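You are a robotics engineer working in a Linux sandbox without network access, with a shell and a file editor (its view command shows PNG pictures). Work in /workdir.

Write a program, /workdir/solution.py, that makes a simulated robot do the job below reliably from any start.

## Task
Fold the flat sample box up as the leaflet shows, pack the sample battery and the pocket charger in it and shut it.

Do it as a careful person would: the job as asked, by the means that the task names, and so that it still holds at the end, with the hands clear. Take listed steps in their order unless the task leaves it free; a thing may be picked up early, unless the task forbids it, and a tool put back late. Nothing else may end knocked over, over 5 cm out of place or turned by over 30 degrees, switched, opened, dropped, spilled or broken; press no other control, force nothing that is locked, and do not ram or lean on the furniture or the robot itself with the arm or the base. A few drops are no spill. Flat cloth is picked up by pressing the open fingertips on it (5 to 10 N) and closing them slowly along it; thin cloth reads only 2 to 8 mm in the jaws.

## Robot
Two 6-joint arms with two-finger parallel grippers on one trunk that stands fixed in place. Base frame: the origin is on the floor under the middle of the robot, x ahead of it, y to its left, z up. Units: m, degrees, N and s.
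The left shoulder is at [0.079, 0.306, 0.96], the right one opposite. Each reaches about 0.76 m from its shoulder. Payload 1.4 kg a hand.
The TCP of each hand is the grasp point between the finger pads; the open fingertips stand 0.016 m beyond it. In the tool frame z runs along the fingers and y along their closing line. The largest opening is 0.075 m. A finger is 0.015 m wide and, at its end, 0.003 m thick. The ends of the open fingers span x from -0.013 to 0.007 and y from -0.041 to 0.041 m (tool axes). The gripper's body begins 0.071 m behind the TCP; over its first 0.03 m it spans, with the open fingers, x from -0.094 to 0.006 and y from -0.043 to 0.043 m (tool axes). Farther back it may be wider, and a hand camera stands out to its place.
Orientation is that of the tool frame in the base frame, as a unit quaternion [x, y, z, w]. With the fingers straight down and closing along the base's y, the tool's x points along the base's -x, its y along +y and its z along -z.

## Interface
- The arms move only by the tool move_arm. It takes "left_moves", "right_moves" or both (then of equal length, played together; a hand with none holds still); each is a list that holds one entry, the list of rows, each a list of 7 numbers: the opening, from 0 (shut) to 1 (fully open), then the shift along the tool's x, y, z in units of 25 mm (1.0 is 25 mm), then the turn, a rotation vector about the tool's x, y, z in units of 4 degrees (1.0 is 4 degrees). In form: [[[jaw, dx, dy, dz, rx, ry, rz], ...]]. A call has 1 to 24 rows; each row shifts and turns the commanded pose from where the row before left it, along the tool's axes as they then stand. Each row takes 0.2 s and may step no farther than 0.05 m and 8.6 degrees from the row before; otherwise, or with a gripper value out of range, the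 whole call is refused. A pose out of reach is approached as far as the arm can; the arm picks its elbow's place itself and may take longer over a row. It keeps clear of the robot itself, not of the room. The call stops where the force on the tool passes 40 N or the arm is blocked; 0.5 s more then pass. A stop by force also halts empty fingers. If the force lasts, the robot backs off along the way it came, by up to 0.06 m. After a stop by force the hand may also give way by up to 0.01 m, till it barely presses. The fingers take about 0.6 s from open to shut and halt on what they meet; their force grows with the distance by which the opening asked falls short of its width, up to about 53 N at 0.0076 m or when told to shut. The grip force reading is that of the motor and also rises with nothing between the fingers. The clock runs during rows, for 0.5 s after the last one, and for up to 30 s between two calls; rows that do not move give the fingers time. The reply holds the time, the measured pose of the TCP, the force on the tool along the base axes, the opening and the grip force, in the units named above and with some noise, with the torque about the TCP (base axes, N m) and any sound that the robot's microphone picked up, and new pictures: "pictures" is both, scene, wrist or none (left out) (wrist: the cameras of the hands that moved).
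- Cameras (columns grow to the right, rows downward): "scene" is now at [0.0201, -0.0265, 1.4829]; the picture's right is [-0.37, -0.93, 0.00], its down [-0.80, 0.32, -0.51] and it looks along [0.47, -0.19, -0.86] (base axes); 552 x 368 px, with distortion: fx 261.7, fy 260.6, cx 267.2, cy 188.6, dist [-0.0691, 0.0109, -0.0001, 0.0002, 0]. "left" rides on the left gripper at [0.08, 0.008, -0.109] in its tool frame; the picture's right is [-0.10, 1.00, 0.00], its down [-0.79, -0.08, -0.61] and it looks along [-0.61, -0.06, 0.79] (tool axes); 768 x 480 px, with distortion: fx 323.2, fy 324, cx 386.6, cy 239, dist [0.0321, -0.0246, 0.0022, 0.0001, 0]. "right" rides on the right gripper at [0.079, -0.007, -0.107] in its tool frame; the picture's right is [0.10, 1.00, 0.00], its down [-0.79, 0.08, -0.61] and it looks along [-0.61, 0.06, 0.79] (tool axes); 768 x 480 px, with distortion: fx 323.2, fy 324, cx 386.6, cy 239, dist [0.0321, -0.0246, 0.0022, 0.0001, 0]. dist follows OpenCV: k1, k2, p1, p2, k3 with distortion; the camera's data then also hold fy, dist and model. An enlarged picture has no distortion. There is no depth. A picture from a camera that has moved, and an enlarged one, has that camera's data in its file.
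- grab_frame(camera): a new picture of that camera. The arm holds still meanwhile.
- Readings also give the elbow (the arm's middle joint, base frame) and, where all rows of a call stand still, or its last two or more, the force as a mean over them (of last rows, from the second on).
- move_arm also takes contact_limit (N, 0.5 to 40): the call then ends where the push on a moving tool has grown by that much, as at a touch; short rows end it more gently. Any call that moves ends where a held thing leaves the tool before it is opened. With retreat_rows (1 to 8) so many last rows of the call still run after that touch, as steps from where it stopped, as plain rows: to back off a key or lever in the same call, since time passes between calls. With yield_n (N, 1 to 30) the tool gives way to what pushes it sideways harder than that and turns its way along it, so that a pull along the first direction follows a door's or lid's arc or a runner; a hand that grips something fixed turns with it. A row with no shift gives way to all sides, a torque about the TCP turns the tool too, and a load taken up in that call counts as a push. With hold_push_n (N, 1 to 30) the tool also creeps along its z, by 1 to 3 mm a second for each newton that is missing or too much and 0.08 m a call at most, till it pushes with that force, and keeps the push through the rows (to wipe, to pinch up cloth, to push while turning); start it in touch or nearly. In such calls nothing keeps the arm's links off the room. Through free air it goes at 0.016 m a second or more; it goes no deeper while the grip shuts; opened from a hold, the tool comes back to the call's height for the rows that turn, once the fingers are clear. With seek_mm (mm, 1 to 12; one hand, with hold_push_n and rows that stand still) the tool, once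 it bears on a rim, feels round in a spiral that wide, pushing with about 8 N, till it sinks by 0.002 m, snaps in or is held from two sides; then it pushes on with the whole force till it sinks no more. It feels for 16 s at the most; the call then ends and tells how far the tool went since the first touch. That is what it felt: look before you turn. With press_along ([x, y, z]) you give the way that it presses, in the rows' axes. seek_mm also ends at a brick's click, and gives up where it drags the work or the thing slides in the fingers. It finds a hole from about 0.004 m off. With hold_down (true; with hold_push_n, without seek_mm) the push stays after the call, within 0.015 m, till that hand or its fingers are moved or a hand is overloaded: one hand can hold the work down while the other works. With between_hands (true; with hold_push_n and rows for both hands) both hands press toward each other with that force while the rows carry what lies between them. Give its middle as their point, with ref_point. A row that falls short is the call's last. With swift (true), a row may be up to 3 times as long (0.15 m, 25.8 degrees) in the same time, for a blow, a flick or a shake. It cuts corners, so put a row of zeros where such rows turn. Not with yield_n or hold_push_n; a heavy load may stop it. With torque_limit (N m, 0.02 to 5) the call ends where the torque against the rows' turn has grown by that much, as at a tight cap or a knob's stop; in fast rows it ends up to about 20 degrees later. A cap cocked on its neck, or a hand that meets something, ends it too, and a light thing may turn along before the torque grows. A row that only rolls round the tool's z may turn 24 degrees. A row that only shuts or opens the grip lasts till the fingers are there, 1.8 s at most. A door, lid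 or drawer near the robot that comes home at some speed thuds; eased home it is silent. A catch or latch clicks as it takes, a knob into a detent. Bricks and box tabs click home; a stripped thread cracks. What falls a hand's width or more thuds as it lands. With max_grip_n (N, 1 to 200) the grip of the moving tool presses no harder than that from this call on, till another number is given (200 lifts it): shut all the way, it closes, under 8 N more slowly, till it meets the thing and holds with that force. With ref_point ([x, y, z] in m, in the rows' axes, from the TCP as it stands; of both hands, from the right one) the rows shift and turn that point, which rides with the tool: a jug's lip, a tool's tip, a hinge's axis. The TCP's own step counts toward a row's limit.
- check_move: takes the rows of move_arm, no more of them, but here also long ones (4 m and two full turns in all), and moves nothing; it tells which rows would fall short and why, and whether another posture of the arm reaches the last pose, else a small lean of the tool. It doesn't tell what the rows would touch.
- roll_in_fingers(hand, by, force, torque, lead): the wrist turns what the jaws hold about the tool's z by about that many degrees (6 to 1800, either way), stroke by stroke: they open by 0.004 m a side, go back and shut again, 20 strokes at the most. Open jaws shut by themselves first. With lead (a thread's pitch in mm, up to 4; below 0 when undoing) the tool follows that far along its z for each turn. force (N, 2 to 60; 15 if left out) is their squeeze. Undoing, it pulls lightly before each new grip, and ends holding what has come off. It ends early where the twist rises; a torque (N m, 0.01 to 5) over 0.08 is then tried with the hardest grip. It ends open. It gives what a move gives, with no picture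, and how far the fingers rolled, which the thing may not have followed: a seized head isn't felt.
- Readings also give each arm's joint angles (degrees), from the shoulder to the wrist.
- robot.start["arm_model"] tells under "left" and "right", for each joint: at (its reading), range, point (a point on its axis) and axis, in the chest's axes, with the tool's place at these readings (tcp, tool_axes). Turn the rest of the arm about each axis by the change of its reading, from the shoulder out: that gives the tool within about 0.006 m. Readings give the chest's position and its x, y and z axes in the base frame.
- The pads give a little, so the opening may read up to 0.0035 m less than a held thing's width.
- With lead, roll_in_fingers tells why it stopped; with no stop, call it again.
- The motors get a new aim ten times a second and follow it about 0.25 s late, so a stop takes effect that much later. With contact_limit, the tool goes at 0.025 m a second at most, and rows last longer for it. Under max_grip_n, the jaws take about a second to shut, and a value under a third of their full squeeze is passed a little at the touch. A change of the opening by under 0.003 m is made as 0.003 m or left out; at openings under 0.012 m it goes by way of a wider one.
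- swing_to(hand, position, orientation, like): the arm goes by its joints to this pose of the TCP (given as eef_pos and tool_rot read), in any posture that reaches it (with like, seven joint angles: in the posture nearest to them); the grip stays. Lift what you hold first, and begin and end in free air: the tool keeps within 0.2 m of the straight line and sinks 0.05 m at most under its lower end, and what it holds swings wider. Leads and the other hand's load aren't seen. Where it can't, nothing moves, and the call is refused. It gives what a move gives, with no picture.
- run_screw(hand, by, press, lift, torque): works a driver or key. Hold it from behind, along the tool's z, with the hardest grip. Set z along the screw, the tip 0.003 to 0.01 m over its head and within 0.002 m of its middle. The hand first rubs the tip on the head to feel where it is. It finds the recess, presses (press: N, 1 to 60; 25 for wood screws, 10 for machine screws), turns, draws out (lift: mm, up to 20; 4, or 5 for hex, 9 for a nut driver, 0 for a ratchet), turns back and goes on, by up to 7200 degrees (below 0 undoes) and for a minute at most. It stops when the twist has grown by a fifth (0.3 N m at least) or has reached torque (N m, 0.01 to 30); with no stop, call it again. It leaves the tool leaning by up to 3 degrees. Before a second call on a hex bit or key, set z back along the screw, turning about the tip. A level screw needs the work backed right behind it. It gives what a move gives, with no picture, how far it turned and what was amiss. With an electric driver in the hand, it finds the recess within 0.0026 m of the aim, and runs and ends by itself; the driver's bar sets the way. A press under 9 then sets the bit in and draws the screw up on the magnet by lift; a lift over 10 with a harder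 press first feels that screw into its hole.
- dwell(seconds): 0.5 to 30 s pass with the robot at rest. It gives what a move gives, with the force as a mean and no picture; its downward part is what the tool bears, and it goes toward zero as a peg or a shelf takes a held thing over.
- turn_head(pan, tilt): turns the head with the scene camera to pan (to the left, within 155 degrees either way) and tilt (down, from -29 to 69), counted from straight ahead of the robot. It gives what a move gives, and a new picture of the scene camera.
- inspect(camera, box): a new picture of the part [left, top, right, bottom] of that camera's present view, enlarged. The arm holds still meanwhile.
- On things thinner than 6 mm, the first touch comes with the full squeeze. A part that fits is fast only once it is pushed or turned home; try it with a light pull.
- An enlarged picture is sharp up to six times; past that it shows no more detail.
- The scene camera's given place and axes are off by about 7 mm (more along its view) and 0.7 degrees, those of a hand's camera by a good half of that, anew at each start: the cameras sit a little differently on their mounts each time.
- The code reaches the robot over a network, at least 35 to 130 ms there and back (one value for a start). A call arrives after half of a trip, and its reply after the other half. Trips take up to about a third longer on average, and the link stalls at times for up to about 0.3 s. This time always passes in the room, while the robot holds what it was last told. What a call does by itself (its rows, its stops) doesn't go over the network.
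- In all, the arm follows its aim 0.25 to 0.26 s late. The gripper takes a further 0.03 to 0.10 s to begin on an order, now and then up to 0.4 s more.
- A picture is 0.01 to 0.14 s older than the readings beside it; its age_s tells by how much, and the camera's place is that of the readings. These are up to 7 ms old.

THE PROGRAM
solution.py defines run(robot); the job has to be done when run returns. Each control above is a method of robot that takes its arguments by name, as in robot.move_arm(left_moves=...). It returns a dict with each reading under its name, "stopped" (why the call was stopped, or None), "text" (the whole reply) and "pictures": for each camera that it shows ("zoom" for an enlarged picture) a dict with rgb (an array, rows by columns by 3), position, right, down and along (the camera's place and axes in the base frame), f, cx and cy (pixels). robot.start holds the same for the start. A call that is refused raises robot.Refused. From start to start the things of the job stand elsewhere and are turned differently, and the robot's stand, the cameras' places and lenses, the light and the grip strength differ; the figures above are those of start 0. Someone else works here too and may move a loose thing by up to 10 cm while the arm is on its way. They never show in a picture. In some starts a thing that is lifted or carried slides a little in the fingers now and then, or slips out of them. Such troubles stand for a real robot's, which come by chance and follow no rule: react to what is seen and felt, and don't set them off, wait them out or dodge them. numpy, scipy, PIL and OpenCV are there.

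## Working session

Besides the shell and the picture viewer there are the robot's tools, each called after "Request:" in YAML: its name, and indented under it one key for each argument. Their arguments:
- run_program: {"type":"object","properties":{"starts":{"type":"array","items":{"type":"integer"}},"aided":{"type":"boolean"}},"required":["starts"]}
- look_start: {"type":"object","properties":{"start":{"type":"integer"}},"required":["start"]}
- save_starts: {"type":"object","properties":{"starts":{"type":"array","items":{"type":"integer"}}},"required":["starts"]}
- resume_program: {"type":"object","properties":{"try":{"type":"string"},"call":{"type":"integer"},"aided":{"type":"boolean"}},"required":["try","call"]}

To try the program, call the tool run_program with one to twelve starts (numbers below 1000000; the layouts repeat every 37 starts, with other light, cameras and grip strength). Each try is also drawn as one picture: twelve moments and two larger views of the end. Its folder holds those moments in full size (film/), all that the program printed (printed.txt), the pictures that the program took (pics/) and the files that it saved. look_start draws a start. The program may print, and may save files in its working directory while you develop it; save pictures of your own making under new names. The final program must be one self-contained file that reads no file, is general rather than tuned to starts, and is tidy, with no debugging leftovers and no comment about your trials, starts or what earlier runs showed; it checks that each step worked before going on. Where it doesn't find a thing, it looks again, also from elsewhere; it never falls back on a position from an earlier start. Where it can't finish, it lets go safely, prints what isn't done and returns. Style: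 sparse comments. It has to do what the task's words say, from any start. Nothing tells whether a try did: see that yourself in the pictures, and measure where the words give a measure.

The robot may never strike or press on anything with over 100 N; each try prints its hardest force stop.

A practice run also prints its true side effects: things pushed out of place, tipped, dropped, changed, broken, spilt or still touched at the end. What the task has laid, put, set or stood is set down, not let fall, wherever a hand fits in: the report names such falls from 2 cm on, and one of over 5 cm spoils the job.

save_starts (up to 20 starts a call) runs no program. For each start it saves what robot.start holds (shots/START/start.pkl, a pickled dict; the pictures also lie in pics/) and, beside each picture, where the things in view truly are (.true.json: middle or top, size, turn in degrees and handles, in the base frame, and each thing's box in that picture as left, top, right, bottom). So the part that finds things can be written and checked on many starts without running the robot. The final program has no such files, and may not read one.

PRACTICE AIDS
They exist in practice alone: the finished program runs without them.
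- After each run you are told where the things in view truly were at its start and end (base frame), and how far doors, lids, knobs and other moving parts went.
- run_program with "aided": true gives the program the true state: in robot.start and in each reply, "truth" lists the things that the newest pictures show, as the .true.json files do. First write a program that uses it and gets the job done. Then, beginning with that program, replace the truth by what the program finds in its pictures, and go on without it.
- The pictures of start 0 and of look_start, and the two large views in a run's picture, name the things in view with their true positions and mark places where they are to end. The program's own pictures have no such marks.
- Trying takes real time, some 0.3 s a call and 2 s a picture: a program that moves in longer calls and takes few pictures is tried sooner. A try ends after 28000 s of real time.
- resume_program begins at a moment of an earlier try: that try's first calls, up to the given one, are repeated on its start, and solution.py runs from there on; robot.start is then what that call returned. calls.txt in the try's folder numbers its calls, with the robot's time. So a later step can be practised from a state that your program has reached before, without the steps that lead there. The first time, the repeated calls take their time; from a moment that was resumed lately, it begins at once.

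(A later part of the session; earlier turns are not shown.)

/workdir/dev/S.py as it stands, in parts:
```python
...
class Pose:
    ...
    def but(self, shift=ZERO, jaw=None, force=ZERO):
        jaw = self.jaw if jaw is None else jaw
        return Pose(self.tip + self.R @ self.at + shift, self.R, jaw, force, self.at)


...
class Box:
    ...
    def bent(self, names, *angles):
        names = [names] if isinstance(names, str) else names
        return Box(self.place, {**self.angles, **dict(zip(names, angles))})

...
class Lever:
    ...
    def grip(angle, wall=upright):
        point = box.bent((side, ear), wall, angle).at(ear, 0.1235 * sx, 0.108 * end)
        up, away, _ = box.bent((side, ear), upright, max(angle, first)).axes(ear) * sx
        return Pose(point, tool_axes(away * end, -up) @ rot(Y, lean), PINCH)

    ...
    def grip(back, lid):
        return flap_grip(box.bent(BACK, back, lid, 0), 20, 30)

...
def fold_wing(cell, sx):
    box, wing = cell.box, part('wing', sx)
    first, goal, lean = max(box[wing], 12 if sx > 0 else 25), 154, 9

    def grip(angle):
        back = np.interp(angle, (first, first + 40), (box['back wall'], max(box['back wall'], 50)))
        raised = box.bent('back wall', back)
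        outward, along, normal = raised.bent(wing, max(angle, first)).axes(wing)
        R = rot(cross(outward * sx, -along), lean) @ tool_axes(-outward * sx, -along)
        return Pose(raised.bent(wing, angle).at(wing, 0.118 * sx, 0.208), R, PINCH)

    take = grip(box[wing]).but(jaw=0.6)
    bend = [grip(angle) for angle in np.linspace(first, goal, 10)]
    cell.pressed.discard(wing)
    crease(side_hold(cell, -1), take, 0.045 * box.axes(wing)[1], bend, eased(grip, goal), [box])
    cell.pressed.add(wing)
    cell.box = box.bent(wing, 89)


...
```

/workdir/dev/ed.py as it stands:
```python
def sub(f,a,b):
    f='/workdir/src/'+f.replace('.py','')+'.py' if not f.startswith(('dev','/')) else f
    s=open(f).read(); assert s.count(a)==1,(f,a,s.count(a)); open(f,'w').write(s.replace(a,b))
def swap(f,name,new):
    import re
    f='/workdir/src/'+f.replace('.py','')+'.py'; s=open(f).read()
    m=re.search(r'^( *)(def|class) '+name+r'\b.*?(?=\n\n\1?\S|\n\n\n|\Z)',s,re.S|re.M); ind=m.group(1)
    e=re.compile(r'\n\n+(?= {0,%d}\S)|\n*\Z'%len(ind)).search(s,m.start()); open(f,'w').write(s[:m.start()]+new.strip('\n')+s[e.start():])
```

```bash
cd /workdir; cat runs/082_start131/log.txt | sed -E 's/S\+.*in[~=][0-9]+/TRAY/' | cut -c1-200; grep -n "see" runs/081_start131/log.txt | head -3 | sed -E 's/S\+.*in[~=][0-9]+/TRAY/'
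```

```text
[375 0s] ===== the far wing
[377 850s] find battery [ 0.463 -0.399 20.375] err(4,8,0) z0.748 tilt0
[378 850s] find charger [ 0.434  0.497 14.875] err(-7,6,2) z0.749 tilt0
[390 892s] see box 0.401 -0.053 9 err(-0,6,0.6) TRAY BE+~83 BE-~93 bk~28 lid=18 W+=75 1s
[390 892s] ===== the far wing
[401 927s] HITCH ('test',) fold_wing:1583 < act:2047 < attempt:2024
[412 944s] see box 0.401 -0.053 9 err(0,6,0.6) TRAY BE+~83 BE-~93 bk~38 lid=19 W+~92 1s
[412 944s] ===== the far wing
[414 944s] move_box [ 0.4   -0.048 22.5  ]
[421 966s] see box 0.400 -0.051 22 err(0,6,0.5) TRAY BE+~83 BE-~93 bk~38 lid=19 W+=91 1s
[432 999s] HITCH ('test',) fold_wing:1583 < act:2047 < attempt:2024
[443 1016s] see box 0.402 -0.050 22 err(1,7,0.7) TRAY BE+~83 BE-~93 bk~28 lid=17(est 22) W+=75 1s
[443 1016s] ===== the far wing
[457 1058s] see box 0.403 -0.049 22 err(2,6,1.1) TRAY BE+~83 BE-~93 bk~34 lid=19 W+=91 1s
[457 1058s] ===== the near wing
[459 1058s] move_box [ 0.42  -0.083  0.   ]
[467 1082s] see box 0.422 -0.085 0 err(-2,7,0.0) TRAY BE+~83 BE-~93 bk~34 lid~20 W+~90 1s
[482 1128s] see box 0.421 -0.085 0 err(2,7,0.4) TRAY BE+~83 BE-~93 bk~34 lid~20 flap=-3 W+~90 W-~89 1s
[482 1128s] ===== the flap
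[496 1173s] see box 0.422 -0.084 0 err(0,6,0.4) TRAY BE+~83 BE-~93 bk~21 lid~21 flap=62 W+~90 W-~89 1s
[496 1173s] ===== packing the battery
[496 1173s] END 362s real {'turn_head': 1, 'inspect': 15, 'move_arm': 217, 'dwell': 106, 'swing_to': 2}
5:[386 874s] see box 0.418 -0.087 0 err(1,7,0.0) TRAY BE+~83 BE-~93 bk~34 lid~20 W+~90 1s
6:[401 918s] see box 0.417 -0.086 0 err(2,5,0.0) TRAY BE+~83 BE-~93 bk~34 lid~22 W+~90 W-~77 1s
8:[415 963s] see box 0.417 -0.086 -1 err(2,6,1.0) TRAY BE+~83 BE-~93 bk~22 lid~17 flap=62 W+~90 W-=73(est 89) 1s
```

```bash
cd /workdir; ./build "RESUME=('079_start131',375)
@patch(globals(),'revive')
def _(old,*a):
    c=old(*a); c.pressed=set(); return c
Dev.trace={'crease'}; Dev.shots=1
seen=[]
Dev.stop=lambda s:seen.append(1) or len(seen)>1
"
```

```text
(no output)
```

Request:
resume_program:
  try: "079_start131"
  call: 375
  aided: true

```text
start 131: the program ran to its end; ended at 907 s after 62 calls; force stops 0; side effects: none; picture: runs/083_start131/film.png
truly, at the start (base frame, m): flat sample box middle [0.387, -0.089, 0.741], turned -163.0 degrees; sample battery middle [0.453, 0.185, 0.748], turned -111.0 degrees; flat sample box inside top [0.387, -0.091, 0.743], turned -163.0 degrees; pocket charger middle [0.43, -0.448, 0.749], turned 77.0 degrees; flat sample box right back ear middle [0.304, -0.212, 0.741], turned to 0.0 degrees (shut 90.0, open 0.0); flat sample box right side middle [0.276, -0.123, 0.741], turned to -0.0 degrees (shut 90.0, open 0.0); flat sample box right lid wing middle [0.344, -0.301, 0.741], turned to 0.0 degrees (shut 90.0, open 0.0); flat sample box back wall middle [0.415, -0.181, 0.741], turned to -0.0 degrees (shut 90.0, open 0.0); flat sample box right front ear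 middle [0.249, -0.035, 0.741], turned to -0.0 degrees (shut 90.0, open 0.0); flat sample box lid middle [0.441, -0.267, 0.741], turned to -0.0 degrees (shut 90.0, open 0.0); flat sample box front wall middle [0.359, 0.002, 0.741], turned to -0.0 degrees (shut 90.0, open 0.0); flat sample box wall top middle [0.349, 0.033, 0.741], turned to -0.0 degrees (shut 90.0, open 0.0); flat sample box lid flap middle [0.467, -0.349, 0.741], turned to -0.0 degrees (shut 90.0, open 0.0); flat sample box left back ear middle [0.524, -0.144, 0.741], turned to 0.0 degrees (shut 90.0, open 0.0); flat sample box left side middle [0.497, -0.055, 0.741], turned to -0.0 degrees (shut 90.0, open 0.0); flat sample box inner wall middle [0.34, 0.064, 0.741], turned to -0.0 degrees (shut 90.0, open 0.0)
truly, at the end (base frame, m): flat sample box middle [0.4, 0.053, 0.741], turned 171.0 degrees; sample battery middle [0.459, 0.407, 0.748], turned -110.0 degrees; flat sample box inside top [0.4, 0.051, 0.743], turned 171.0 degrees; pocket charger middle [0.441, -0.491, 0.749], turned 77.0 degrees; flat sample box lid flap middle [0.365, -0.163, 0.877], turned to 0.6 degrees (shut 90.0, open 0.0); flat sample box lid middle [0.375, -0.105, 0.814], turned to 17.2 degrees (shut 90.0, open 0.0); flat sample box right lid wing middle [0.272, -0.09, 0.817], turned to 0.4 degrees (shut 90.0, open 0.0); flat sample box wall top middle [0.411, 0.115, 0.8], turned to 81.5 degrees (shut 90.0, open 0.0); flat sample box left lid wing middle [0.463, -0.107, 0.831], turned to 74.2 degrees (shut 90.0, open 0.0)
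truly, parts that move: flat sample box right back ear turns from 90 (shut) to 0 (open) degrees: 0 at the start, 0 to 89.8 on the way, 89.8 at the end; flat sample box right side turns from 90 (shut) to 0 (open) degrees: -0 at the start, -0 to 90.1 on the way, 89.4 at the end; flat sample box right lid wing turns from 90 (shut) to 0 (open) degrees: 0 at the start, 0 to 0.4 on the way, 0.4 at the end; flat sample box back wall turns from 90 (shut) to 0 (open) degrees: -0 at the start, -0 to 45.7 on the way, 29.2 at the end; flat sample box right front ear turns from 90 (shut) to 0 (open) degrees: -0 at the start, -0 to -0 on the way, -0 at the end; flat sample box lid turns from 90 (shut) to 0 (open) degrees: -0 at the start, -0 to 25 on the way, 17.2 at the end; flat sample box front wall turns from 90 (shut) to 0 (open) degrees: -0 at the start, -0 to 89.6 on the way, 89.6 at the end; flat sample box wall top turns from 90 (shut) to 0 (open) degrees: -0 at the start, -0 to 81.5 on the way, 81.5 at the end
END box 0.400 -0.053 9 err(1,6,0.8) S+~90 S-~90 FE+~90 FE-~90 fr~90 top=82 in~98 BE+~83 BE-~93 bk~28 lid=17 W+=74 437 calls
```

```bash
cd /workdir; cat runs/083_start131/log.txt | sed -E 's/S\+.*in[~=][0-9]+/TRAY/; s/BE[+-][~=][0-9]+ //g' | cut -c1-200; cat dev/pc
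```

```text
[375 0s] ===== the far wing
[377 850s] find battery [ 0.463 -0.399 20.375] err(4,8,0) z0.748 tilt0
[378 850s] find charger [ 0.434  0.497 14.875] err(-7,6,2) z0.749 tilt0
[384 863s]     crease 1  L[ 80 142 124]d[ 0 -1  3]F[ 0  0 -1]w45.2 | box 0.401 -0.053 9 err(-0,6,1.0) TILT1 TRAY bk=34 lid=19 W+=90
[386 864s]     crease 2  L[ 80 142 123]d[-1  0  2]F[ 0  0 -1]w19.2 | box 0.401 -0.053 9 err(-0,6,1.0) TILT1 TRAY bk=34 lid=19 W+=90
[388 865s]     crease 3  L[ 80 142 123]d[-1  0  2]F[ 0  0 -1]w19.2 | box 0.401 -0.053 9 err(-0,6,1.0) TILT1 TRAY bk=34 lid=19 W+=90
[390 866s]     crease 4  L[ 83 142 123]d[ 1 -1  2]F[ 0  0 -1]w2.1 | box 0.400 -0.053 9 err(1,6,1.0) TILT1 TRAY bk=34 lid=19 W+=89
[392 867s]     crease 5  L[ 83 142 123]d[ 1 -1  2]F[ 0  0 -1]w2.1 | box 0.400 -0.053 9 err(1,6,1.0) TILT1 TRAY bk=34 lid=19 W+=89
[394 868s]     crease 6  L[ 83 142 123]d[ 1 -1  2]F[ 0  0 -1]w2.1 | box 0.400 -0.053 9 err(1,6,1.0) TILT1 TRAY bk=34 lid=19 W+=89
[396 869s]     crease 7  L[ 83 142 123]d[ 1 -1  2]F[ 0  0 -1]w2.1 | box 0.400 -0.053 9 err(1,6,1.0) TILT1 TRAY bk=34 lid=19 W+=89
[398 870s]     crease 1  L[ 83 142 123]d[ 1 -1  2]F[ 0  0 -1]w2.1 | box 0.400 -0.053 9 err(1,6,1.0) TILT1 TRAY bk=34 lid=19 W+=89
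[400 870s]     crease 2  L[ 79 136 124]d[2 0 0]F[0 0 0]w2.1 | box 0.400 -0.053 9 err(1,6,1.0) TRAY bk=34 lid=22 W+=96
[402 871s]     crease 3  L[ 75 131 125]d[ 2  0 -1]F[0 0 1]w2.1 | box 0.400 -0.053 9 err(1,6,1.0) TRAY bk=36 lid=24 W+=103
[404 872s]     crease 4  L[ 71 126 126]d[ 2  1 -3]F[0 0 1]w2.1 | box 0.400 -0.053 9 err(1,6,1.0) TRAY bk=38 lid=25 W+=110
[406 873s]     crease 5  L[ 66 120 129]d[ 2  0 -1]F[0 0 1]w2.1 | box 0.400 -0.053 9 err(1,6,1.0) TRAY bk=41 lid=24 W+=117
[408 874s]     crease 6  L[ 63 117 130]d[ 2  1 -2]F[-1  0  1]w2.1 | box 0.400 -0.053 9 err(1,6,1.0) TRAY bk=44 lid=25 W+=124
[410 875s]     crease 7  L[ 59 115 130]d[ 2  0 -2]F[0 0 1]w2.1 | box 0.400 -0.053 9 err(1,6,1.0) TRAY bk=46 lid=25 W+=131
[412 876s]     crease 8  L[ 55 118 129]d[ 1  0 -2]F[-1  0  1]w2.1 | box 0.400 -0.053 9 err(1,6,1.0) TRAY bk=46 lid=25 W+=138
[414 877s]     crease 9  L[ 53 121 128]d[ 1  0 -1]F[-1  0  1]w2.1 | box 0.400 -0.053 9 err(1,6,1.0) TRAY bk=46 lid=25 flap=-3 W+=145
[416 878s]     crease 10  L[ 49 124 128]d[ 0  0 -1]F[-1  0  0]w2.1 | box 0.401 -0.053 9 err(-0,6,1.0) TILT1 TRAY bk=45 lid=25 flap=-12 W+=151
[419 889s]     crease 1  L[ 49 125 127]d[ 0  0 -2]F[-1  0  1]w8.2 | box 0.401 -0.053 9 err(-0,6,1.0) TILT1 TRAY bk=35 lid=19 W+=90
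[421 890s]     crease 2  L[ 55 115 132]d[-2  0  0]F[0 0 0]w8.2 | box 0.400 -0.053 9 err(1,6,1.0) TILT1 TRAY bk=35 lid=19 W+=90
[423 891s]     crease 3  L[ 63 119 132]d[-1  0  1]F[0 0 0]w15.2 | box 0.400 -0.053 9 err(1,6,1.0) TILT1 TRAY bk=35 lid=19 W+=90
[425 893s]     crease 4  L[ 70 131 127]d[-3  1  0]F[0 0 0]w15.2 | box 0.400 -0.053 9 err(1,6,1.0) TILT1 TRAY bk=34 lid=19 W+=89
[427 894s]     crease 5  L[ 78 140 124]d[-2 -1  2]F[ 0  0 -1]w22.2 | box 0.400 -0.053 9 err(1,6,1.0) TRAY bk=30 lid=18 W+=80
[429 894s]     crease 6  L[ 78 142 122]d[-3  0  1]F[ 0  0 -1]w30.0 | box 0.400 -0.053 9 err(1,6,1.0) TRAY bk=29 lid=17 W+=74
[431 895s]     crease 7  L[ 78 142 122]d[-3  0  1]F[ 0  0 -1]w30.0 | box 0.400 -0.053 9 err(1,6,1.0) TRAY bk=29 lid=17 W+=74
[433 897s]     crease 8  L[ 78 162 157]d[-3  0 -4]F[0 0 2]w30.2 | box 0.400 -0.053 9 err(1,6,1.0) TRAY bk=29 lid=17 W+=74
[437 907s] see box 0.400 -0.053 9 err(1,6,0.8) TRAY bk~28 lid=17 W+=74 1s
[437 907s] ===== the far wing
[437 907s] END 80s real {'turn_head': 1, 'inspect': 14, 'move_arm': 47, 'dwell': 16}
#!/usr/bin/env python3
"""dev/pc RUN call...: sheet of the pictures taken at these calls"""
import sys,glob,os,re
sys.path.insert(0,'/workdir/dev')
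from sheet import sheet
d=glob.glob(f'/workdir/runs/{sys.argv[1]}')[0]
calls=[int(l.split()[0]) for l in open(d+'/calls.txt') if re.search('inspect|grab_frame|turn_head',l)]
pics=sorted((f for f in glob.glob(d+'/pics/*.png') if not os.path.basename(f).startswith('000')),key=lambda f:int(os.path.basename(f).split('_')[0]))
assert len(calls)==len(pics),(len(calls),len(pics))
m=dict(zip(calls,pics)); fs=[m[int(c)] for c in sys.argv[2:] if int(c) in m]; print([os.path.basename(f) for f in fs])
if not os.environ.get('N'): sheet(fs,min(3,len(fs)),w=int(os.environ.get('W',420)))
```

```bash
cd /workdir; cat > dev/w20.py <<'E'
from ed import *
sub('f_folds', """    def grip(angle):
        back = np.interp(angle, (first, first + 40), (box['back wall'], max(box['back wall'], 50)))
        raised = box.bent('back wall', back)
""", """    def grip(angle, rise=1):
        raised = box.bent('back wall', box['back wall'] + rise * max(0, 50 - box['back wall']))
""")
sub('f_folds', """    take = grip(box[wing]).but(jaw=0.6)
    bend = [grip(angle) for angle in np.linspace(first, goal, 10)]
""", """    take = grip(box[wing], 0).but(jaw=0.6)
    bend = [grip(angle, min(1, (angle - first) / 40)) for angle in np.linspace(first, goal, 10)]
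""")
E
cd dev; python3 w20.py; cd ..; ./build "RESUME=('079_start131',375)
todo=[None,2,0,0,None]
@patch(globals(),'crease')
def _(old,hold,take,away,bend,ease,shapes):
    if todo and not isinstance(hold.cell,Rehearsal) and (k:=todo.pop(0)) is not None:
        old(hold,take,away,bend[:len(bend)-k],ease[k:],shapes); raise Hitch('test')
    old(hold,take,away,bend,ease,shapes)
@patch(globals(),'revive')
def _(old,*a):
    c=old(*a); c.pressed=set(); return c
Dev.stop=lambda s:'flap' in s.name
"
```

```text
(no output)
```

Request:
resume_program:
  try: "079_start131"
  call: 375
  aided: true

```text
start 131: the program ran to its end; ended at 1141 s after 117 calls; force stops 0; side effects: none; picture: runs/084_start131/film.png
truly, at the start (base frame, m): flat sample box middle [0.387, -0.089, 0.741], turned -163.0 degrees; sample battery middle [0.453, 0.185, 0.748], turned -111.0 degrees; flat sample box inside top [0.387, -0.091, 0.743], turned -163.0 degrees; pocket charger middle [0.43, -0.448, 0.749], turned 77.0 degrees; flat sample box right back ear middle [0.304, -0.212, 0.741], turned to 0.0 degrees (shut 90.0, open 0.0); flat sample box right side middle [0.276, -0.123, 0.741], turned to -0.0 degrees (shut 90.0, open 0.0); flat sample box right lid wing middle [0.344, -0.301, 0.741], turned to 0.0 degrees (shut 90.0, open 0.0); flat sample box back wall middle [0.415, -0.181, 0.741], turned to -0.0 degrees (shut 90.0, open 0.0); flat sample box right front ear middle [0.249, -0.035, 0.741], turned to -0.0 degrees (shut 90.0, open 0.0); flat sample box lid middle [0.441, -0.267, 0.741], turned to -0.0 degrees (shut 90.0, open 0.0); flat sample box front wall middle [0.359, 0.002, 0.741], turned to -0.0 degrees (shut 90.0, open 0.0); flat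 sample box wall top middle [0.349, 0.033, 0.741], turned to -0.0 degrees (shut 90.0, open 0.0); flat sample box lid flap middle [0.467, -0.349, 0.741], turned to -0.0 degrees (shut 90.0, open 0.0); flat sample box left back ear middle [0.524, -0.144, 0.741], turned to 0.0 degrees (shut 90.0, open 0.0); flat sample box left side middle [0.497, -0.055, 0.741], turned to -0.0 degrees (shut 90.0, open 0.0); flat sample box inner wall middle [0.34, 0.064, 0.741], turned to -0.0 degrees (shut 90.0, open 0.0)
truly, at the end (base frame, m): flat sample box middle [0.408, 0.052, 0.741], turned 167.0 degrees; sample battery middle [0.459, 0.407, 0.748], turned -110.0 degrees; flat sample box inside top [0.407, 0.05, 0.743], turned 167.0 degrees; pocket charger middle [0.441, -0.491, 0.749], turned 77.0 degrees; flat sample box lid flap middle [0.363, -0.145, 0.893], turned to -5.9 degrees (shut 90.0, open 0.0); flat sample box lid middle [0.374, -0.095, 0.825], turned to 19.4 degrees (shut 90.0, open 0.0); flat sample box right lid wing middle [0.298, -0.061, 0.84], turned to 90.9 degrees (shut 90.0, open 0.0)
truly, parts that move: flat sample box right back ear turns from 90 (shut) to 0 (open) degrees: 0 at the start, 0 to 89.8 on the way, 89.7 at the end; flat sample box right side turns from 90 (shut) to 0 (open) degrees: -0 at the start, -0 to 91.1 on the way, 89.1 at the end; flat sample box right lid wing turns from 90 (shut) to 0 (open) degrees: 0 at the start, 0 to 152 on the way, 90.9 at the end; flat sample box back wall turns from 90 (shut) to 0 (open) degrees: -0 at the start, -0 to 49.3 on the way, 35 at the end; flat sample box right front ear turns from 90 (shut) to 0 (open) degrees: -0 at the start, -0 to -0 on the way, -0 at the end; flat sample box lid turns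 from 90 (shut) to 0 (open) degrees: -0 at the start, -0 to 24 on the way, 19.4 at the end; flat sample box front wall turns from 90 (shut) to 0 (open) degrees: -0 at the start, -0 to 89.6 on the way, 89.6 at the end; flat sample box wall top turns from 90 (shut) to 0 (open) degrees: -0 at the start, -0 to 81.5 on the way, 81.5 at the end
Hitch: test
Hitch: test
Hitch: test
END box 0.408 -0.052 13 err(1,6,0.2) S+~90 S-~90 FE+~90 FE-~90 fr~90 top~81 in~98 BE+~83 BE-~93 bk~38 lid=19(est 15) flap=-6(est 0) W+~90 W-=91 492 calls
```

```bash
cd /workdir; cat runs/084_start131/log.txt | sed -E 's/S\+.*in[~=][0-9]+/TRAY/; s/BE[+-][~=][0-9]+ //g' | cut -c1-200
```

```text
[375 0s] ===== the far wing
[377 850s] find battery [ 0.463 -0.399 20.375] err(4,8,0) z0.748 tilt0
[378 850s] find charger [ 0.434  0.497 14.875] err(-7,6,2) z0.749 tilt0
[390 892s] see box 0.401 -0.053 9 err(1,5,0.8) TRAY bk~34 lid=19 W+~90 1s
[390 892s] ===== the near wing
[392 892s] move_box [ 0.415 -0.083  0.   ]
[400 916s] see box 0.415 -0.085 0 err(0,7,0.4) TRAY bk~34 lid~19 W+~90 1s
[412 953s] HITCH ('test',) fold_wing:1582 < act:2046 < attempt:2023
[423 969s] see box 0.414 -0.084 0 err(1,6,0.4) TRAY bk~36 lid~21 W+~90 W-~74 1s
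[423 969s] ===== the near wing
[434 1007s] HITCH ('test',) fold_wing:1582 < act:2046 < attempt:2023
[445 1023s] see box 0.415 -0.084 0 err(1,7,0.8) TRAY bk~36 lid~18 flap=-3 W+~90 W-~90 1s
[445 1023s] ===== the near wing
[447 1023s] move_box [ 0.4   -0.048 12.5  ]
[456 1047s] see box 0.403 -0.055 12 err(1,7,0.9) TRAY bk~36 lid=19 flap=-3 W+~90 W-=90 1s
[467 1082s] HITCH ('test',) fold_wing:1582 < act:2046 < attempt:2023
[478 1098s] see box 0.405 -0.053 13 err(2,6,0.1) TRAY bk~34 lid=19 flap=-4(est 0) W+~90 W-=91 1s
[478 1098s] ===== the near wing
[492 1141s] see box 0.408 -0.052 13 err(1,6,0.2) TRAY bk~38 lid=19(est 15) flap=-6(est 0) W+~90 W-=91 1s
[492 1141s] ===== the flap
[492 1141s] END 312s real {'turn_head': 1, 'inspect': 13, 'move_arm': 187, 'dwell': 89, 'swing_to': 2}
```

```bash
cd /workdir; ./build ""; awk 'length>100' dev/S.py; rm -rf dev/src_085; cp -r src dev/src_085; df -h /workdir | tail -1
```

```text
/dev/vda        252G  8.6G   73G  11% /
```

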